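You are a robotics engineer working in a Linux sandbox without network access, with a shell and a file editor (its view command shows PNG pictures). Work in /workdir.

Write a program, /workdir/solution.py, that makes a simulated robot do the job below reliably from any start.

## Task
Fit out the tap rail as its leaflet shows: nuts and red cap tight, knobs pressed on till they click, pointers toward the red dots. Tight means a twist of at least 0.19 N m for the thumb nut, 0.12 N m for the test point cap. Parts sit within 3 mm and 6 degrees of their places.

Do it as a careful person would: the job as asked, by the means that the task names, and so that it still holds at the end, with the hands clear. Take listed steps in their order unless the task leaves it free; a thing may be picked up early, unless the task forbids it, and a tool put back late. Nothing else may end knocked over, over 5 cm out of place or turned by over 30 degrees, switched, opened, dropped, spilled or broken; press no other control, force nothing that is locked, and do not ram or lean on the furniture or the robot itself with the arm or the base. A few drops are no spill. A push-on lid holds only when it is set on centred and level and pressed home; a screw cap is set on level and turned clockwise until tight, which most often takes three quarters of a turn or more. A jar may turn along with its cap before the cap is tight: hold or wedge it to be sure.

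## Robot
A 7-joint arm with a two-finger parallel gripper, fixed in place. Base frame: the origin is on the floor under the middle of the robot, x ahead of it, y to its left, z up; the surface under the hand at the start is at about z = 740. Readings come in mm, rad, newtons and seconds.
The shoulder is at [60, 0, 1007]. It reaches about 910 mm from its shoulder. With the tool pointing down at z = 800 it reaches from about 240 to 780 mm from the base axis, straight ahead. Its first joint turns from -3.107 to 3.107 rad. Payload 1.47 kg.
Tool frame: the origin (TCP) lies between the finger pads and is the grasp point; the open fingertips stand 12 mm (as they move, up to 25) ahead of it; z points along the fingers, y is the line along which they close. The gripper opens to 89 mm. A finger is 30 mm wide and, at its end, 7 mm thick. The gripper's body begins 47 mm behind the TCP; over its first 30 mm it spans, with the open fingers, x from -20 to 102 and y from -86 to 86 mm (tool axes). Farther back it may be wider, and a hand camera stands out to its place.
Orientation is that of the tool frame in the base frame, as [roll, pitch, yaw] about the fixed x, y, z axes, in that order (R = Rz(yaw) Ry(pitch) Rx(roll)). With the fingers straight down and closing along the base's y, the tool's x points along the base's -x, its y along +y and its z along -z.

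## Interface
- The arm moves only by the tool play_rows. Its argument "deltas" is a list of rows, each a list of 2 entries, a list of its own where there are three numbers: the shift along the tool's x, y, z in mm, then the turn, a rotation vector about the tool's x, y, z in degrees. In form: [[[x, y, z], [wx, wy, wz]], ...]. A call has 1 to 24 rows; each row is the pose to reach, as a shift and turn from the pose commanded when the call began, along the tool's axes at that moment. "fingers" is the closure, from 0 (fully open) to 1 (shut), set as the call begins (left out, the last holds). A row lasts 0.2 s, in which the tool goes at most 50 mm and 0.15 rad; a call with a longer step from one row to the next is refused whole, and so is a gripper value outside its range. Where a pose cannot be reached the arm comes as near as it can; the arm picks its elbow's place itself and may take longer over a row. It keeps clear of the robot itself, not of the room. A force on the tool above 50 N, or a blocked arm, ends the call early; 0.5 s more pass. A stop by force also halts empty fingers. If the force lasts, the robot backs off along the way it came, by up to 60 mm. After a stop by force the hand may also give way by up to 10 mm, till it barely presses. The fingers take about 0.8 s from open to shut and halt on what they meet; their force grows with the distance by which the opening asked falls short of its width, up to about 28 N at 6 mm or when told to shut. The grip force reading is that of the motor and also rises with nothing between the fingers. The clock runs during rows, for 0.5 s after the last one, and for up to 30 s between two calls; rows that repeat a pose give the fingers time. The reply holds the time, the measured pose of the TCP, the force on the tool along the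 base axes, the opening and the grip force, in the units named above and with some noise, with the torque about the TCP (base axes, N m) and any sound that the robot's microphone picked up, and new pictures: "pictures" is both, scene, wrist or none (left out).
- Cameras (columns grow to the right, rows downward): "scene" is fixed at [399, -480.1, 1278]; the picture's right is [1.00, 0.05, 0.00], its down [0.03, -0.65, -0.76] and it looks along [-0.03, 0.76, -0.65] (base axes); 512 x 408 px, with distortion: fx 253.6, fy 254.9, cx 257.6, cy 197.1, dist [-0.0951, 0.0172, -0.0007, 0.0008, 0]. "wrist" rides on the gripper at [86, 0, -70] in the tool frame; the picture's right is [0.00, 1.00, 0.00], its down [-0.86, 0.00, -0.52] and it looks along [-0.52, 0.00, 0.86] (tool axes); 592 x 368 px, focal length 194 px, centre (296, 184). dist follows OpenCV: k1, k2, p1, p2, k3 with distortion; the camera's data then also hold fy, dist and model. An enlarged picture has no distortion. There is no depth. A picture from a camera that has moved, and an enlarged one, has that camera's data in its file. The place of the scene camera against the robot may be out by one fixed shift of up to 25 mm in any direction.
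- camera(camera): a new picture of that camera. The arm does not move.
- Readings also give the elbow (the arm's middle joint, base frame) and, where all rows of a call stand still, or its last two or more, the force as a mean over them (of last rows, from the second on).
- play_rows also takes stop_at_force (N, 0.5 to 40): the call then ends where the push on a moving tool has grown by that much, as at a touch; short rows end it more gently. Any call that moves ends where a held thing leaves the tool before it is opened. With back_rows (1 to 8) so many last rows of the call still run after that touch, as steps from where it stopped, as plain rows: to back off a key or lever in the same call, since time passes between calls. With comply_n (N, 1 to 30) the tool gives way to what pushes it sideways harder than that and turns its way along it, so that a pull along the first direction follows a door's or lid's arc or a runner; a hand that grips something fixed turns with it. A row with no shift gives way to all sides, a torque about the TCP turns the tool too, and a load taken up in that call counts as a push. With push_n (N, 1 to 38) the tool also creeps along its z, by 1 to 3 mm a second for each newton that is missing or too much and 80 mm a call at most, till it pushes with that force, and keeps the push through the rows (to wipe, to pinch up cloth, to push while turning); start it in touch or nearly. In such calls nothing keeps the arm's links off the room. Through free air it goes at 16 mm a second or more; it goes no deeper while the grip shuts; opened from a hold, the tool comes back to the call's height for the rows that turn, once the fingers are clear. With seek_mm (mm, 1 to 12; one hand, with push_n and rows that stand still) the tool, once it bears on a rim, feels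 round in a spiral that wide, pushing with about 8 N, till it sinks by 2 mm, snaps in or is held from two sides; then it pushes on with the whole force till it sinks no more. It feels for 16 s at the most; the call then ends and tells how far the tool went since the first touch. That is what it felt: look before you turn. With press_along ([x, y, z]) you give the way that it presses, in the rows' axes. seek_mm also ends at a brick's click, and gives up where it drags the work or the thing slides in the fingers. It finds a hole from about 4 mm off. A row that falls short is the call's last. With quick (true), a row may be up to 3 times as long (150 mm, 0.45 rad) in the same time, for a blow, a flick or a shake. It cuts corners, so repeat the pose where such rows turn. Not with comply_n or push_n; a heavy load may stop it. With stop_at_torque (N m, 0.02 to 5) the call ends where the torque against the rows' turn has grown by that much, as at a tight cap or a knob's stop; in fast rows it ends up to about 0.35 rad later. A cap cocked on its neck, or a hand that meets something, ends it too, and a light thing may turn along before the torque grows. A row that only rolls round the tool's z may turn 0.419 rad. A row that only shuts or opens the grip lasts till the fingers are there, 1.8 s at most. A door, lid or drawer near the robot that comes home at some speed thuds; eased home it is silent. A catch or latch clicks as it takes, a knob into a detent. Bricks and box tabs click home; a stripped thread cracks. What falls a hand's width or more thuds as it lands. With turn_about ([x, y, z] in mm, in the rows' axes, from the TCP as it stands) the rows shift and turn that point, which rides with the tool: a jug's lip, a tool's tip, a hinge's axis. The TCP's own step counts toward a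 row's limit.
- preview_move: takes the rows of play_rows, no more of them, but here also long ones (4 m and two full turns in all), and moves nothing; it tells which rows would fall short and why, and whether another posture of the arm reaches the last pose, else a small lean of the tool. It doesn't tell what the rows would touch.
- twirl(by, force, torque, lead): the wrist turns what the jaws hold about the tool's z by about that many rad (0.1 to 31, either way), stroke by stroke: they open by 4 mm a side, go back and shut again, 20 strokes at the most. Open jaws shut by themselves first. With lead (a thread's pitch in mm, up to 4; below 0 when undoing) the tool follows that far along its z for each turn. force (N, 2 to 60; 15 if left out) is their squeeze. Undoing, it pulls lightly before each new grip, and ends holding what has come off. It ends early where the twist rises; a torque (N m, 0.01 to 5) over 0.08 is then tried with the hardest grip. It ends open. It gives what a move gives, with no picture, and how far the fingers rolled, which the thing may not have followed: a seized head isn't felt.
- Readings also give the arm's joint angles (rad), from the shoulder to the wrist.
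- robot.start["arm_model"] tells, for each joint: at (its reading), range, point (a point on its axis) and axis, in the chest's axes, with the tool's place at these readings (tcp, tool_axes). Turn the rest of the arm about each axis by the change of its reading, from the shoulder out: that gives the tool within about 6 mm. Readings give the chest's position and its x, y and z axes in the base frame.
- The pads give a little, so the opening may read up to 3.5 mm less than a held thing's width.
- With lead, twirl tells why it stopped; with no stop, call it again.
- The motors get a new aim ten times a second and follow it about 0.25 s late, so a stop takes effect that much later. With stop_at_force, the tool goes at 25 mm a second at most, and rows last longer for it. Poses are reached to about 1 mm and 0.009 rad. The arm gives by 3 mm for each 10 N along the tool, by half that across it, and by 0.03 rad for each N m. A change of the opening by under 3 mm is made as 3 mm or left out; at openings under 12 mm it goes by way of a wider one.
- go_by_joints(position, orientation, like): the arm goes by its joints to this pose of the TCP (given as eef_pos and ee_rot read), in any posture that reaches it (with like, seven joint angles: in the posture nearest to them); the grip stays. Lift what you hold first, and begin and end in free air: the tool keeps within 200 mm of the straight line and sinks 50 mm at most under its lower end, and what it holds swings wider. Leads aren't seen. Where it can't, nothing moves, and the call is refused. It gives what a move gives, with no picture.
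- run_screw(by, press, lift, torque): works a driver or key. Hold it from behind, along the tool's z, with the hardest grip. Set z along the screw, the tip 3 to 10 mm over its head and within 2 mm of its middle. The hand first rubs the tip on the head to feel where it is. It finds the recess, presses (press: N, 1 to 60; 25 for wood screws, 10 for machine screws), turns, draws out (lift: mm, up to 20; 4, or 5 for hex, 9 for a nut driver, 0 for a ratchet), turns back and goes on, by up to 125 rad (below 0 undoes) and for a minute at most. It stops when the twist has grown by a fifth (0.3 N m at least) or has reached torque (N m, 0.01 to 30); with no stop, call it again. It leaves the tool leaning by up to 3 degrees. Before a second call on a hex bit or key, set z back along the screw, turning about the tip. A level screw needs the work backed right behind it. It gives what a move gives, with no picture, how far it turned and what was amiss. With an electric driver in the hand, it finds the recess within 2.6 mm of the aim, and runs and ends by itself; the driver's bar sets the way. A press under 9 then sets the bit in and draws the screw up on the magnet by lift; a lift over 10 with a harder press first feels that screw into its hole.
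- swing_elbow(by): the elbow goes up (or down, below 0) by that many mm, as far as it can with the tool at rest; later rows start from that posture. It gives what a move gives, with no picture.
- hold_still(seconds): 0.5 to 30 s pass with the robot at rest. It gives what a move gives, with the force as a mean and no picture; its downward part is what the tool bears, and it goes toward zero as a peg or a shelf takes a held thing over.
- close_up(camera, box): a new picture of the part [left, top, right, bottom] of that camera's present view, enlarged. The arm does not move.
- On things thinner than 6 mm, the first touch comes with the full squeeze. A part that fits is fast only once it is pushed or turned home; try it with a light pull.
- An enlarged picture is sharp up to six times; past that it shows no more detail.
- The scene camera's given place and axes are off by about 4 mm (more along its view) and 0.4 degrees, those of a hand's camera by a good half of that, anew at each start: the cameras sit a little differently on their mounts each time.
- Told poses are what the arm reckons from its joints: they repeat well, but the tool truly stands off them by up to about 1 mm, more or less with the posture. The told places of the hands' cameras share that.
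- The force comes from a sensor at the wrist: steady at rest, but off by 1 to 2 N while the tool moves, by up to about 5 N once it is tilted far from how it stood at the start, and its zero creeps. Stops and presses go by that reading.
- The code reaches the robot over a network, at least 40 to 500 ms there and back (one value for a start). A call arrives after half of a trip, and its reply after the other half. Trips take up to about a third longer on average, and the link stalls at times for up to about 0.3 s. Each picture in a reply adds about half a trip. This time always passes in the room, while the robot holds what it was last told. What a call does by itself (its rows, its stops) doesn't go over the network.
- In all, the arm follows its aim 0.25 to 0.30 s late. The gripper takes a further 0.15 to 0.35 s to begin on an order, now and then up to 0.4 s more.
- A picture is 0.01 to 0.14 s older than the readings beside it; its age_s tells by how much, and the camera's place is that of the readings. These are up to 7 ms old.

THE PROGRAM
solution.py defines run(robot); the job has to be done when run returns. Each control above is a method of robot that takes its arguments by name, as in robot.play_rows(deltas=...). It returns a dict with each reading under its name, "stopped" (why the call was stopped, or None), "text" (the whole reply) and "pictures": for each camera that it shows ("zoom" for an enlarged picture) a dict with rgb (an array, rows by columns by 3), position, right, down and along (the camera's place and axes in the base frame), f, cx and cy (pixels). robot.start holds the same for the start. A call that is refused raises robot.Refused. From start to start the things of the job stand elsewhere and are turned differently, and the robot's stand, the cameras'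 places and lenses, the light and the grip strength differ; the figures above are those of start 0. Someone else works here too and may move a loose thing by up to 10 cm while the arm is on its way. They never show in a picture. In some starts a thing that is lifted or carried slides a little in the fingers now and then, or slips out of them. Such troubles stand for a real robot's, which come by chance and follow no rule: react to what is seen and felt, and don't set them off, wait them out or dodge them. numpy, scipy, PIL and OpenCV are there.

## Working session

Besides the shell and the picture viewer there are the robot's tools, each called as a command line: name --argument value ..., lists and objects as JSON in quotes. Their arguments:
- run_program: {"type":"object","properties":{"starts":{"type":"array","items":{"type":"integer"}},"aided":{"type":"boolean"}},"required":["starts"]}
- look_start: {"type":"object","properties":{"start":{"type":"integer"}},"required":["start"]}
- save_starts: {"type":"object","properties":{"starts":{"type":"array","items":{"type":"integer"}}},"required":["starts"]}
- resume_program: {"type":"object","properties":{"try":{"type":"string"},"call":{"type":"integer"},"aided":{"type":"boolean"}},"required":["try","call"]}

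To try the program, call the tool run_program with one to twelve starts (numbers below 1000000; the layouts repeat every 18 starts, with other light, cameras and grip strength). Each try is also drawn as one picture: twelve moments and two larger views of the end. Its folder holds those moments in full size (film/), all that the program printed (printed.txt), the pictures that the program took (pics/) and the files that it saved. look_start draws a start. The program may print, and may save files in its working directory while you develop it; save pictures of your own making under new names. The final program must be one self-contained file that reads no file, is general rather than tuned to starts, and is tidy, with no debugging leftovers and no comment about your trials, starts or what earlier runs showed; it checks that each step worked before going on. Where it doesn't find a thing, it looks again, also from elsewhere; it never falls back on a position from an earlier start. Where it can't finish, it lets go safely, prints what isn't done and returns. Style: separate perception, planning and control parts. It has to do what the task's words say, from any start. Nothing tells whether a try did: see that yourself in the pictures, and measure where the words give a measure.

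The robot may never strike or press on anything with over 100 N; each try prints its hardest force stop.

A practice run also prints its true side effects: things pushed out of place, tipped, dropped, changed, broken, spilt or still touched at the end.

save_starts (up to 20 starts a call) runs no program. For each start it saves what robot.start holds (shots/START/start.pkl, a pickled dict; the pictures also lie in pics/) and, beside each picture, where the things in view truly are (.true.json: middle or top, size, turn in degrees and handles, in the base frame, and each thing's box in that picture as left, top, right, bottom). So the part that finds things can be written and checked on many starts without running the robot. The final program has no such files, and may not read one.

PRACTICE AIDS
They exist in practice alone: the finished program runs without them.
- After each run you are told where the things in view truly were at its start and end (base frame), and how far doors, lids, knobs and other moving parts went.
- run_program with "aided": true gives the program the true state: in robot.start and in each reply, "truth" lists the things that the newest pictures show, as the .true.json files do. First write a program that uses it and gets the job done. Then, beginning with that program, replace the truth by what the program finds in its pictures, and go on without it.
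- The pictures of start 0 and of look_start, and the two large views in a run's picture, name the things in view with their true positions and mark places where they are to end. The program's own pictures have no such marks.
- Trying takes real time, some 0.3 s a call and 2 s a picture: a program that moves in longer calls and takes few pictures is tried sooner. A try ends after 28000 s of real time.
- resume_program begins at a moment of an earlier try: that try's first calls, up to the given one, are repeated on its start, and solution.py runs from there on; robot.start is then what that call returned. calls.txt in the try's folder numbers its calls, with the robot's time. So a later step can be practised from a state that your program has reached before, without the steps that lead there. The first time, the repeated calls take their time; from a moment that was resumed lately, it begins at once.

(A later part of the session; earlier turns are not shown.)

View /workdir/tmp/a.png

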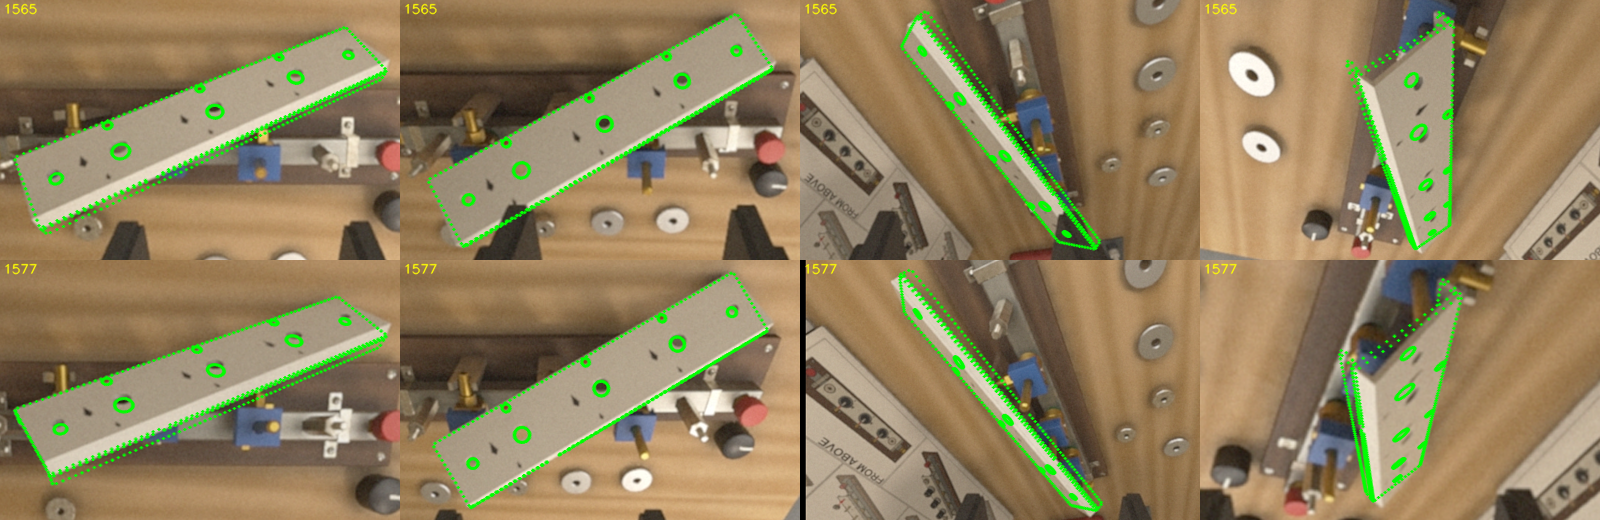

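```bash
cd /workdir; wc -l src/*.py; cat src/00_head.py src/12_things.py
```

```text
    89 src/00_head.py
   153 src/10_solids.py
   144 src/12_things.py
   188 src/20_view.py
   122 src/24_rail.py
   370 src/26_parts.py
   179 src/30_arm_model.py
   404 src/34_plans.py
   178 src/40_arm.py
   165 src/42_scout.py
   217 src/43_handler.py
   203 src/44_job.py
  2412 total
"""Fits out the tap rail as its leaflet shows.

Order: red cap, three seals, three taps, three spark switches, the control
panel, two thumb nuts, three bezels, three knobs.

The file has five parts: geometry, the shapes of the things, perception,
planning and control.  Lengths are in mm, angles in rad, forces in N.
"""
from copy import copy
from dataclasses import dataclass, replace
from functools import cached_property
from itertools import chain, product

import cv2
import numpy as np
from scipy.optimize import least_squares
from scipy.spatial import cKDTree
from scipy.spatial.transform import Rotation

# =============================================================================
# Geometry
# =============================================================================

UP = np.array([0.0, 0.0, 1.0])
DEG = np.pi / 180


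def unit(v):
    return v / np.maximum(np.linalg.norm(v, axis=-1, keepdims=True), 1e-9)


def wrap(angle, period=2 * np.pi):
    return (angle + period / 2) % period - period / 2


def turn(rotvec):
    return cv2.Rodrigues(np.array(rotvec, float))[0]


def rotvec_of(matrix):
    return Rotation.from_matrix(matrix).as_rotvec()


def heading(angle):
    return np.array([np.cos(angle), np.sin(angle), 0.0])


def bearing_of(vector):
    return np.arctan2(vector[1], vector[0])


class Pose:
    """A rigid placement: origin p, axes in the columns of R."""

    def __init__(self, p=(0, 0, 0), R=None):
        self.p = np.array(p, float)
        self.R = np.eye(3) if R is None else np.array(R, float)

    @staticmethod
    def upright(p, yaw=0.0):
        return Pose(p, turn(UP * yaw))

    def __matmul__(self, other):
        return Pose(self.p + self.R @ other.p, self.R @ other.R)

    def inverse(self):
        return Pose(-self.R.T @ self.p, self.R.T)

    def to_world(self, points):
        return np.asarray(points, float) @ self.R.T + self.p

    def to_local(self, points):
        return (np.asarray(points, float) - self.p) @ self.R

    def shifted(self, shift):
        return Pose(self.p + shift, self.R)

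    def raised(self, height):
        return self.shifted(UP * height)

    @property
    def yaw(self):
        return bearing_of(self.R[:, 0])

    @property
    def tilt(self):
        return np.arccos(np.clip(self.R[2, 2], -1, 1))


# The rail's frame: origin on the bench under the middle nipple, x toward the
# test point, y toward the forks.  A part's frame: origin in the middle of its
# foot, axes as the rail's once the part is fitted.

TAP_XS = (-70.0, 0.0, 70.0)
POST_XS = (-112.0, 122.0)
TEST_POINT_X = 178.0
BOARD = box(-175, 205, -35, 52.5, 0, 10)
TUBE = box(-160, 194, -11.5, 11.5, 10, 32)
ALONG_Y = turn([-np.pi / 2, 0, 0])


def nipple(x):
    return [Lathe([(4.35, 32), (4.35, 49.6), (3.0, 51.3)], [(2.05, 51.3)], Pose([x, 0, 0]))]


def fork(x):
    return [box(x - 11, x + 11, 30, 36, 10, 52.5), box(x - 11, x - 5.3, 30, 36, 52.5, 66),
            box(x + 5.3, x + 11, 30, 36, 52.5, 66)]


def post(x):
    return [Prism(polygon(7.55, 6, np.pi / 6), 32, 77.7, Pose([x, 0, 0])),
            Lathe([(2.85, 77.7), (2.85, 91.4), (2.05, 92.2)], at=Pose([x, 0, 0]))]


def test_point(x):
    return [Prism(polygon(10.2, 6, np.pi / 6), 32, 41, Pose([x, 0, 0])),
            Lathe([(4.9, 41), (4.9, 49.2), (3.95, 50.2)], at=Pose([x, 0, 0]))]


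def bore_mark(radius, z):
    """The mouth of a blind bore.  It alone tells which way up its part is, so its many corners give it weight."""
    return Mark(polygon(radius, 140), z)


RAIL = Shape([BOARD, TUBE, *test_point(TEST_POINT_X), *post(POST_XS[0]), *post(POST_XS[1]),
              *(solid for x in TAP_XS for solid in nipple(x) + fork(x))], step=2.5)

CAP = Shape([Lathe([(11.6, 0.1), (11.6, 14.4), (10.8, 15.2)], smooth=[1]), bore_mark(5.5, 0.1)], 0.8)
SEAL = Shape([Lathe([(9, 0.4), (9, 7.3), (8.4, 8)], [(4.85, 0), (4.85, 7.35), (5.5, 8)])], 0.7)
TAP_BODY = Shape([Lathe([(11.7, 0), (11.7, 12.3)]), box(-11.6, 11.6, -12.5, 12.5, 12.3, 25.5),
                  Lathe([(3.9, 25.5), (3.9, 70.9), (2.5, 72.3)])])
TAP = Shape([*TAP_BODY.solids,
             Prism(polygon(7, 6, np.pi / 6), 12.5, 22.6, Pose([0, 0, 18.1], ALONG_Y)),
             Lathe([(4.35, 22.6), (4.35, 40.6)], [(2.2, 40.6)], Pose([0, 0, 18.1], ALONG_Y))])
SWITCH = Shape([box(-15.35, 15.35, -12.85, 12.85, 3.9, 12.85), *(Mark(polygon(4.65, 32), z) for z in (3.9, 12.85)),
                box(-15.35, -13.4, -12.85, 12.85, 0, 3.9), box(13.4, 15.35, -12.85, 12.85, 0, 3.9)], 0.9)
RED_DOTS = np.array([(x, 23.35, 10.5) for x in TAP_XS])
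PANEL_HOLES = [polygon(5.65, 36, 0, x) for x in TAP_XS] + [polygon(3.7, 24, 0, x) for x in POST_XS]
PANEL_FACE = Shape([*(Mark(hole, 10.5) for hole in PANEL_HOLES),
                    *(Mark(polygon(3.0, 16, 0, x, y), z) for x, y, z in RED_DOTS)])
PANEL = Shape([box(-130, 140, -27, 27, 8, 10.5), box(-130, 140, -27, -25, 0, 8), box(-130, 140, 25, 27, 0, 8),
               *PANEL_FACE.solids, *(Mark(hole, 8) for hole in PANEL_HOLES)], 4.0)
PANEL_MIDDLE = np.array([5, 0, 5.25])
NUT = Shape([Lathe([(7.5, 0), (7.5, 5.4), (13, 5.41), (13, 13.35), (12.35, 14)],
                   [(3.3, 0), (3.3, 13.35), (3.95, 14)])], 0.8)
BEZEL = Shape([Lathe([(18.5, 0.8), (18.5, 6.8), (17.5, 8)], [(4.6, 0), (4.6, 6.8), (5.45, 8)])], 1.0)
KNOB = Shape([Lathe([(17, 0.2), (17, 24.1), (15.2, 25.3)], smooth=[2]), bore_mark(4.4, 0.2)], 1.0)
POINTER = Shape([Mark(rectangle(-1.5, 1.5, 0.8, 15.6), 26)], 0.5)


@dataclass(frozen=True, eq=False)
class Kind:
    """A sort of loose part."""

    name: str
    shape: Shape
    colour: str
    face: float           # height of the face by which it is found
    radius: float         # of that face
    height: float
    band: tuple           # the heights between which the fingers may grip it
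    rests: tuple          # how it may lie after a fall: its tilt and its turn about its own axis, in degrees
    steady: float         # the tilt, in degrees, from which it comes to stand by itself
    sure: float           # the share of its edges that has to show
    period: float = 0.0   # the turn after which it looks the same; 0 if any turn will do
    turned: bool = True   # whether its outline is the same from all sides

    @property
    def core(self):
        """The middle of its bulk."""
        return min(self.face, self.height / 2) * UP


ON_EDGE, ON_TOP = (90, 0), (180, 0)
CAPS = Kind("red cap", CAP, "red", 15, 11.2, 15.2, (1, 14), (ON_EDGE, ON_TOP), 31, 0.4)
SEALS = Kind("seal", SEAL, "green", 8, 8.8, 8, (0.5, 7.5), (ON_EDGE,), 35, 0.45)
TAPS = Kind("tap", TAP, "brass", 22, 13, 72.3, (30, 66), ((95, 0), (95, 90), (95, 180)), 4, 0.3, 2 * np.pi, False)
SWITCHES = Kind("spark switch", SWITCH, "blue", 12.85, 14, 12.85, (4, 12.5), (ON_EDGE, (90, 90), ON_TOP), 31, 0.45,
                np.pi, False)
PANELS = Kind("control panel", PANEL, "grey", 10.5, 27, 10.5, (0, 10.5), (ON_TOP,), 0, 0.53, 2 * np.pi, False)
NUTS = Kind("thumb nut", NUT, "grey", 14, 12.7, 14, (5.5, 13.5), ((44, 0), ON_EDGE, ON_TOP), 20, 0.5)
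BEZELS = Kind("bezel", BEZEL, "grey", 8, 18, 8, (0.5, 7.5), (ON_EDGE,), 35, 0.5)
KNOBS = Kind("knob", KNOB, "grey", 24.5, 16.6, 26, (1, 24), (ON_EDGE, ON_TOP), 31, 0.5, 2 * np.pi)
KINDS = (CAPS, SEALS, TAPS, SWITCHES, PANELS, NUTS, BEZELS, KNOBS)

# The twist (N m) that makes a threaded part tight.
TIGHT = {CAPS: 0.12, NUTS: 0.19}


@dataclass(frozen=True, eq=False)
class Seat:
    """Where a part belongs on the rail."""

    kind: Kind
    x: float
    z: float       # of the part's foot when it is home
    entry: float   # of the part's foot when it meets its pin
    pin: Shape     # what it goes on to

    @property
    def pose(self):
        return Pose([self.x, 0, self.z])

    @property
    def depth(self):
        return self.entry - self.z

    @property
    def name(self):
        return f"{self.kind.name} at x = {self.x:.0f} on the rail"


SPINDLE_TOP = 113.7
FITTED_PANEL = box(-130, 140, -27, 27, 70.9, 81.4)


def spindles(*xs):
    return Shape([Lathe([(3.9, SPINDLE_TOP - 22), (3.9, SPINDLE_TOP - 1.4), (2.5, SPINDLE_TOP)], at=Pose([x, 0, 0]))
                  for x in xs], 0.6)


# In the leaflet's order.
SEATS = [Seat(CAPS, TEST_POINT_X, 41.4, 50.2, Shape(test_point(TEST_POINT_X), 0.6)),
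         *(Seat(SEALS, x, 33.2, 51.3, Shape(nipple(x), 0.6)) for x in TAP_XS),
         *(Seat(TAPS, x, 41.4, 51.3, Shape(nipple(x), 0.6)) for x in TAP_XS),
         *(Seat(SWITCHES, x, 63.3, SPINDLE_TOP - 3.9, spindles(x)) for x in TAP_XS),
         Seat(PANELS, 0, FITTED_PANEL.z0, SPINDLE_TOP - 8, spindles(*TAP_XS)),
         *(Seat(NUTS, x, 81.3, 92.2, Shape(post(x)[1:], 0.5)) for x in POST_XS),
         *(Seat(BEZELS, x, 81.5, SPINDLE_TOP, spindles(x)) for x in TAP_XS),
         *(Seat(KNOBS, x, 93.7, SPINDLE_TOP, spindles(x)) for x in TAP_XS)]
```

```bash
cd /workdir; cat src/26_parts.py
```

```text
# Redness and yellowness of each colour, counted from those of the bench's wood.
COLOURS = {"wood": (0, 0), "brass": (0.04, 0.5), "blue": (-0.55, -0.8), "green": (-0.62, 0.03),
           "grey": (-0.21, -0.33), "red": (0.75, -0.27), "orange": (0.35, 0.12)}


def has_colour(rgb, colour, wood):
    _, red, yellow = tints(rgb)
    distances = [(red - wood[0] - r) ** 2 + (yellow - wood[1] - y) ** 2 for r, y in COLOURS.values()]
    return np.argmin(distances, 0) == list(COLOURS).index(colour)


def kernel_mean(image, inside):
    return cv2.filter2D(image.astype(np.float32), -1, (inside / inside.sum()).astype(np.float32),
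                        borderType=cv2.BORDER_CONSTANT)


def peaks(score, spacing, least, most):
    """Cells of the highest local maxima."""
    top = cv2.dilate(score, np.ones((2 * spacing + 1,) * 2, np.uint8))
    cells = np.argwhere((score >= top) & (score > least))
    return sorted(map(tuple, cells), key=lambda cell: -score[cell])[:most]


@dataclass(eq=False)
class Part:
    kind: Kind
    pose: Pose
    score: float = 0.0
    examined: bool = False  # whether it was seen from all sides

    @property
    def stands(self):
        """Whether it is the right way up; a panel that is not level lies on something."""
        return self.pose.tilt < (0.1 if self.kind is PANELS else 20) * DEG

    @property
    def middle(self):
        return self.pose.to_world(self.kind.core)

    @property
    def surface(self):
        return self.pose.to_world(self.kind.shape.surface)

    def distance(self, points):
        """How far points lie beside the part, as seen from above."""
        ends = [(-110, 0, 0), (120, 0, 0)] if self.kind is PANELS else [(0, 0, 0), (0, 0, self.kind.height)]
        first, last = self.pose.to_world(ends)[:, :2]
        way, offsets = unit(last - first), points[..., :2] - first
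        along = np.clip(offsets @ way, 0, np.linalg.norm(last - first))
        return np.linalg.norm(offsets - along[..., None] * way, axis=-1) - self.kind.radius

    def overlaps(self, other):
        return min(self.distance(other.middle) - 0.7 * other.kind.radius,
                   other.distance(self.middle) - 0.7 * self.kind.radius) < 0


def at_rest(kind, axes, point):
    """The pose of a part with these axes that lies on the bench with its middle over a point."""
    lowest = (kind.shape.surface @ axes.T)[:, 2].min()
    return Pose(point - (axes @ kind.core) * [1, 1, 0] - lowest * UP, axes)


class PartFinder:
    """Finds loose parts that stand on the bench, round the rail with what is fitted to it."""

    def __init__(self, rail, assembly, wood):
        self.rail, self.assembly, self.wood = rail, assembly, wood

    def in_sight(self, point, view, border=0.0):
        """Whether a point shows, at least border mm inside the picture."""
        sight = point + np.outer(np.arange(0, 200, 2.0), unit(view.camera.p - point))
        screens = view.screens + [(self.assembly, self.rail)]
        return (view.shows(view.project(point), border * view.f / np.linalg.norm(view.camera.p - point))
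                and not any(shape.holds(place.to_local(sight), -2).any() for shape, place in screens))

    def over(self, shelf, points, margin=0.0):
        """Which points lie over a level face of the rail."""
        return shelf.holds(self.rail.to_local(points) * [1, 1, 0] + (shelf.z0 + 5) * UP, -margin)

    def off_board(self, points, margin=0.0):
        return ~self.over(BOARD, points, margin)

    def spots(self, kind, view, shelf=None):
        """Places on the bench, or on a face of the rail, where something of the kind's colour and size stands."""
        plan = Plan.under(view, self.rail.raised(shelf.z1 if shelf else 0), 1.5)
        rgb, covered = plan.picture(view, kind.face)
        n = int(kind.radius / plan.cell) + 2
        u, v = np.meshgrid(*[np.arange(-n, n + 1) * plan.cell] * 2)
        likeness = has_colour(rgb, kind.colour, self.wood) * 1.0
        if kind in (NUTS, BEZELS):  # bright metal may mirror the bench
            likeness += 0.75 * has_colour(rgb, "wood", self.wood)
        share = kernel_mean(likeness * covered, np.hypot(u, v) < kind.radius)
        rim = abs(np.hypot(u, v) - kind.radius) < 0.6 * plan.cell
        way = np.round(np.arctan2(v, u) / np.pi * EdgeMap.BINS).astype(int) % EdgeMap.BINS
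        maps = EdgeMap(rgb).by_direction(1)[:, 1:-1, 1:-1] * covered
        votes = np.mean([kernel_mean(maps[i], rim & (way == i)) for i in np.unique(way[rim])], 0)
        score = share * (votes if kind.colour == "grey" else 0.3 + votes)
        score *= self.over(shelf, plan.points) if shelf else self.off_board(plan.points)
        points = [plan.points[cell] for cell in peaks(score.astype(np.float32), n, 0.2, 14)]
        return [Pose(point, self.rail.R) for point in points
                if self.in_sight(point + kind.face * UP, view, 0.7 * kind.radius)][:8]

    def oddities(self, kind, view, parts):
        """Places where something small, and none of these parts, stands out from the bench: (score, point)."""
        plan = Plan.under(view, self.rail, 1.5)
        rgb, covered = plan.picture(view, kind.radius)
        if kind.colour == "grey":
            around = cv2.medianBlur(rgb.astype(np.uint8), 51)
            odd = np.clip(abs(np.log((rgb + 4) / (around + 4.0))).max(2) / 0.15 - 0.7, 0, 1)
        else:
            odd = has_colour(rgb, kind.colour, self.wood)
        odd = odd * covered * self.off_board(plan.points, 2)
        for part in parts:
            if kind.colour in ("grey", part.kind.colour):
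                shift = (part.middle - view.camera.p) * (part.middle[2] - self.rail.p[2] - kind.radius)
                odd = odd * (part.distance(plan.points + shift / (part.middle[2] - view.camera.p[2])) > 5)
        reach = np.hypot(*np.meshgrid(*[np.arange(-30, 31) * plan.cell] * 2))
        score = kernel_mean(odd, reach < kind.radius) - kernel_mean(odd, abs(reach - kind.radius - 17) < 7)
        return [(score[cell], plan.points[cell] - 0.4 * UP) for cell in peaks(score, 12, 0.15, 12)
                if self.in_sight(plan.points[cell] + kind.radius * UP, view, kind.radius)]

    def perches(self, kind, view, shelf, parts):
        """Places on a face of the rail where one more part of this kind may lie: (score, point)."""
        taken = [self.rail.to_world(seat.pose.p) for seat in SEATS if seat.kind is kind] + [p.middle for p in parts]
        fits = [self.fit(kind, [view], spot) for spot in self.spots(kind, view, shelf)]
        return [(1.5 * fit.score, np.r_[fit.pose.p[:2], self.rail.p[2] + shelf.z1]) for fit in fits
                if fit.score > 0.7 * kind.sure and fit.distance(np.array(taken)).min() > 2]

    def suspects(self, kind, view, shelves, parts):
        """Places where a dropped part of this kind may have come to lie: (score, point)."""
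        if kind is PANELS:
            return [(1.0, spot.p) for spot in self.panel_spots([view])] + [(0.3, self.rail.p)]
        return sum((self.perches(kind, view, shelf, parts) for shelf in shelves), self.oddities(kind, view, parts))

    def examine(self, kind, views, point):
        """The part of this kind that lies at a point, whichever way up."""
        if kind is PANELS:
            return self.examine_panel(views, point)
        fits = []
        for tilt, roll in ((0, 0), *kind.rests):
            lying = turn([0, tilt * DEG, 0]) @ turn(UP * roll * DEG)
            sectors = [[0]] if kind.turned and tilt % 180 == 0 else np.arange(0, 360, 8).reshape(5, -1)
            for yaws in sectors:
                poses = [at_rest(kind, turn(UP * yaw * DEG) @ lying, point) for yaw in yaws]
                for _, pose in search(views, kind.shape, poses, grid(*np.eye(3)[:2], 14, 1.4))[:1]:
                    tip = 0.15 * (tilt % 180 > 0)
                    _, pose = refine(views, kind.shape, pose, np.array([4, 4, 1 + 10 * tip, tip, tip, 0.2]), blur=6)
                    fits.append((*self.evidence(kind, views, pose), pose))
        _, score, pose = max(fits, key=lambda fit: fit[0], default=(0, 0.0, Pose(point)))
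        if kind is KNOBS and pose.tilt < DEG:
            pose = read_pointer(views[0], pose)[1]
        return Part(kind, pose, score, True)

    @staticmethod
    def evidence(kind, views, pose):
        """How much of what the views show a part at this pose explains, and the share of its edges that show."""
        shares = [refine([view], kind.shape, pose, np.array([0.7, 0.7, 0.7, 0, 0, 0]))[0] for view in views]
        counts = np.array([len(outline_in(view, kind.shape, pose)[0]) for view in views])
        return (np.array(shares) - 0.3) @ counts, np.average(shares, weights=counts + 1e-6)

    def panel_spots(self, views):
        plan = Plan(self.rail, (-700, 700), (-550, 400), 4.0)
        grey = np.zeros(plan.points.shape[:2], np.float32)
        for view in views:
            rgb, covered = plan.picture(view, PANELS.face)
            grey = np.maximum(grey, has_colour(rgb, "grey", self.wood) & covered)
        u, v = np.meshgrid(*[np.arange(-42, 43) * plan.cell] * 2)
        yaws, scores = np.arange(0, 180, 3) * DEG, []
        for yaw in yaws:
            along, across = abs(u * np.cos(yaw) + v * np.sin(yaw)), abs(v * np.cos(yaw) - u * np.sin(yaw))
            inside = (along < 135) & (across < 27)
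            scores.append(kernel_mean(grey, inside) - kernel_mean(grey, (along < 155) & (across < 45) & ~inside))
        best = np.max(scores, 0) * self.off_board(plan.points)
        return [Pose.upright(plan.points[cell], self.rail.yaw + yaws[np.argmax(scores, 0)[cell]])
                for cell in peaks(best.astype(np.float32), 15, 0.45, 2)]

    def pale_strip(self, views, point):
        """The middle and axes of the pale strip of the panel's size that all views show best near a point.

        Many poses are tried at once, and the best are bred on with ever smaller changes.
        """
        masks = []
        for view in views:
            light = tints(view.smooth)[0]
            bench = np.median(light[has_colour(view.smooth, "wood", self.wood)])
            masks.append(np.float32(has_colour(view.smooth, "grey", self.wood) & (light > bench - 0.35)))
        inside = [(x, y, 0) for x in range(-128, 129, 32) for y in (-20, 20)]
        around = ([(x, y, 0) for x in range(-120, 121, 48) for y in (-36, 36)]
                  + [(x, y, 0) for x in (-144, 144) for y in (-15, 15)])
        weights = np.r_[np.full(len(inside), 1 / len(inside)), np.full(len(around), -1 / len(around))]
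        random, spread = np.random.default_rng(0), np.array([100, 100, 30, 0.5, 0.15, 1.0])
        tries = np.r_[point[:2], self.rail.p[2] + 5, 0, 0, self.rail.yaw] + spread * random.normal(size=(40000, 6))
        for share in np.geomspace(0.2, 0.01, 10):
            tries[:, 2] = self.rail.p[2] + abs(tries[:, 2] - self.rail.p[2])
            axes = Rotation.from_euler("xyz", tries[:, 3:]).as_matrix()
            points = tries[:, None, :3] + np.array(inside + around) @ np.swapaxes(axes, 1, 2)
            scores = sum(sample(cv2.GaussianBlur(mask, (0, 0), 2 + 40 * share), view.project(points)) @ weights
                         for view, mask in zip(views, masks))
            best = np.argsort(-scores)[:300]
            found = Pose(tries[best[0], :3], axes[best[0]])
            tries = np.repeat(tries[best], 25, 0) + share * spread * random.normal(size=(7500, 6))
        return found

    def examine_panel(self, views, point):
        """The panel near a point, whichever way up and on whatever it lies."""
        strip, fits = self.pale_strip(views, point), []
        for half_turn in np.pi * np.vstack([np.zeros(3), np.eye(3)]):
            pose = strip @ Pose(R=turn(half_turn)) @ Pose(-PANEL_MIDDLE)
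            for blur in (8, 4):
                _, pose = refine(views, PANEL, pose, np.array([6, 6, 6, 0.15, 0.05, 0.05]), pose.R, blur=blur)
            weight, score = self.evidence(PANELS, views, pose)
            fits.append((weight + 300 * self.dots_show(views[0], pose), score, pose))
        _, score, pose = max(fits, key=lambda fit: fit[0])
        middle = pose.to_world(PANELS.core)
        if middle[2] < self.rail.p[2] + 8:
            flat = turn(UP * pose.yaw) @ turn([np.pi * (pose.tilt > 90 * DEG), 0, 0])
            pose = at_rest(PANELS, flat, np.r_[middle[:2], self.rail.p[2] - 0.4])
        return Part(PANELS, pose, score, True)

    def fit(self, kind, views, guess):
        """The part of this kind that fits best near a guess."""
        view = min(views, key=lambda v: np.linalg.norm(v.project(guess.p) / v.size - [0.5, 0.45]))
        reach, turns = {PANELS: (16, np.arange(-3, 3.1, 1.5)), TAPS: (8, np.arange(0, 360, 12)),
                        SWITCHES: (5, np.arange(0, 180, 12))}.get(kind, (5, [0]))
        poses = [Pose.upright(guess.p, guess.yaw + t * DEG) for t in turns]
        results = search([view], kind.shape, poses, grid(*self.rail.R.T[:2], reach, reach / 8))
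        if kind is TAPS:
            results.sort(key=lambda result: -result[0] - 0.4 * self.outlet_shows(view, result[1]))
        slack = np.array([4, 4, 0.7, 0, 0, 0 if kind.turned else 0.2])
        fits = [refine(views, kind.shape, pose, slack) for _, pose in results[:2]]
        score, pose = max(fits, key=lambda fit: fit[0], default=(0.0, guess))
        if kind is PANELS:
            return self.read_panel(views, view, pose)
        if kind is KNOBS:
            shows, pose = read_pointer(view, pose)
            score *= shows
        return Part(kind, pose, score)

    def read_panel(self, views, view, rough):
        """Settles the panel's place along its length by its holes, and its heading by its red dots."""
        poses = [Pose.upright(rough.p, rough.yaw + flip) for flip in (0, np.pi)]
        fits = search([view], PANEL_FACE, poses, np.outer(np.arange(-90, 90.1, 1.0), rough.R[:, 0]))
        if not fits:
            return Part(PANELS, rough)
        redness, _, pose = max((self.dots_show(view, pose), score, pose) for score, pose in fits)
        score, pose = refine(views, PANEL, pose, np.array([2, 2, 0.7, 0, 0, 0.05]))
        return Part(PANELS, pose, score * (redness > 0.25))

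    @staticmethod
    def dots_show(view, pose):
        """How much redder the panel is at its dots than opposite them."""
        dots, blanks = pose.to_world(RED_DOTS), pose.to_world(RED_DOTS * [1, -1, 1])
        seen = view.shows(view.project(dots)) & view.shows(view.project(blanks))
        return (tints(view.colours(dots))[1] - tints(view.colours(blanks))[1])[seen].mean() if seen.any() else 0.0

    def outlet_shows(self, view, pose):
        """The share of a tap's outlet that is brass in the view; what the tap hides counts half."""
        points = np.array([(x, y, 20.0) for x in (-2, 2) for y in range(24, 40, 2)])
        hidden = TAP_BODY.hides(points, pose.to_local(view.camera.p), -2.0)
        return np.where(hidden, 0.5, has_colour(view.colours(pose.to_world(points)), "brass", self.wood)).mean()

    def stands_free(self, part, view):
        """Whether bare bench or mat shows round most of a part."""
        ring = np.array([heading(a) for a in np.arange(36) * 10 * DEG]) * (part.kind.radius + 7)
        rgb = view.colours(part.pose.p + ring + part.kind.face * UP)
        light = tints(rgb)[0]
        even = abs(light - np.median(light)) < 0.08
        return (has_colour(rgb, "wood", self.wood) | has_colour(rgb, "grey", self.wood) & even).mean() > 0.55

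    def find(self, kinds, views):
        """The parts of these kinds that the views show, surest first."""
        found = []
        for kind in kinds:
            if kind is PANELS:
                found += [self.fit(kind, views, spot) for spot in self.panel_spots(views)]
                continue
            for view in views:
                fits = [self.fit(kind, [view], spot) for spot in self.spots(kind, view)]
                found += [part for part in fits if self.stands_free(part, view)]
        parts = []
        for part in sorted(found, key=lambda part: -part.score - 0.25 * (part.kind is KNOBS)):
            if part.score > part.kind.sure and not any(map(part.overlaps, parts)):
                parts.append(part)
        return parts

    def update(self, parts, kinds, views):
        """A list of parts brought up to date with new views.  Those that have fallen over are kept as they are."""
        tipped = [part for part in parts if not part.stands]
        found = [new for new in self.find(kinds, views) if not any(map(new.overlaps, tipped))]
        for part in parts:
            if not part.stands or any(map(part.overlaps, found)):
                continue
            top = part.pose.p + part.kind.face * UP
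            clear = [view for view in views if self.in_sight(top, view, part.kind.radius + 5)]
            if clear:
                part = self.fit(part.kind, clear[:1], part.pose)
            if part.score > 0.8 * part.kind.sure:
                found.append(part)
        for new in found:
            new.examined = any(old.examined and np.linalg.norm(old.middle - new.middle) < 4 for old in parts)
        return found + tipped

    def clutter(self, views, parts):
        """Points on top of all that is neither bench, rail nor part, taken as higher the wider it is."""
        plan = Plan(self.rail, (-650, 600), (-500, 450), 5.0)
        bare = ~self.off_board(plan.points, 10)
        for view in views:
            rgb, covered = plan.picture(view)
            bare |= covered & has_colour(rgb, "wood", self.wood)
        for part in parts:
            bare |= part.distance(plan.points) < 5 + 0.6 * part.kind.face
        taken = cv2.morphologyEx((~bare).astype(np.uint8), cv2.MORPH_OPEN, np.ones((3, 3), np.uint8))
        depth = cv2.distanceTransform(taken, cv2.DIST_L2, 3) * plan.cell
        keep = (depth > 0) & (depth < 130)
        return plan.points[keep] + np.outer(15 + 2 * depth[keep], UP)


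def read_pointer(view, pose):
    """Whether the pointer shows on a standing knob, and the knob's pose turned to match it."""
    angles = np.arange(0, 360, 3) * DEG
    rays = np.array([heading(a) for a in angles])[:, None] * np.arange(4, 14)[:, None]
    light = np.sort(tints(view.colours(pose.p + KNOBS.height * UP + rays))[0], 1)[:, :7].mean(1)
    rough = Pose.upright(pose.p, angles[light.argmax()] - np.pi / 2)
    score, seen = refine([view], POINTER, rough, np.array([0.8, 0.8, 0, 0, 0, 0.15]), blur=5)
    return score > 0.45 and light.max() - np.median(light) > 0.35, Pose.upright(pose.p, seen.yaw)


def sight_held(view, kind, expected):
    """The pose of the part between the fingers.  Returns (score, pose)."""
    wide = kind is PANELS
    slack = np.array([1.5, 1.5, 1.5 if wide else 0.15, 0.02 * wide, 0.02 * wide, 0 if kind.turned else 0.03])
    score, pose = refine([view], kind.shape, expected, slack, expected.R, blur=8)
    if kind is KNOBS:
        shows, pose = read_pointer(view, pose)
        score *= shows
    return score, pose


def sight_pin(views, assembly, pin, rail):
    """The rail's pose as it shows close to a pin; each finer fit counts only where it is clear."""
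    for shape, slack, blur, least in ((assembly, [2, 2, 1], 8, 0.3), (pin, [1, 1, 0.7], 5, 0.4)):
        score, seen = refine(views, shape, rail, np.r_[slack, 0, 0, 0], blur=blur)
        if score > least and np.linalg.norm((seen.p - rail.p)[:2]) < 1.3 * slack[0]:
            rail = seen
    return rail


def sight_seated(view, seat, rail):
    """The pose of a part on its pin, in the rail's frame.  Returns (score, pose)."""
    kind = seat.kind
    results = search([view], kind.shape, [rail @ seat.pose], np.outer(np.arange(-4, seat.depth + 6, 0.4), UP))
    if not results:
        return 0.0, seat.pose
    score, pose = refine([view], kind.shape, results[0][1], np.array([0.2, 0.2, 2, 0, 0, 0 if kind.turned else 0.05]))
    if kind is KNOBS:
        shows, pose = read_pointer(view, pose)
        score *= shows
    return score, rail.inverse() @ pose


def sight_cocked(view, seat, rail):
    """The pose of a part that hangs askew on the tip of its pin, in the rail's frame.  Returns (score, pose)."""
    tip = rail @ seat.pose.raised(seat.depth - 2)
    poses = [Pose(tip.p, turn(heading(a * DEG) * tilt * DEG) @ tip.R) for a in range(0, 360, 45) for tilt in (14, 30)]
    results = search([view], seat.kind.shape, poses, grid(*view.camera.R.T[:2], 6, 0.6))
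    fits = [refine([view], seat.kind.shape, pose, np.array([2, 2, 2, 0.2, 0.2, 0])) for _, pose in results[:3]]
    score, pose = max(fits, key=lambda fit: fit[0], default=(0.0, tip))
    return score, rail.inverse() @ pose
```

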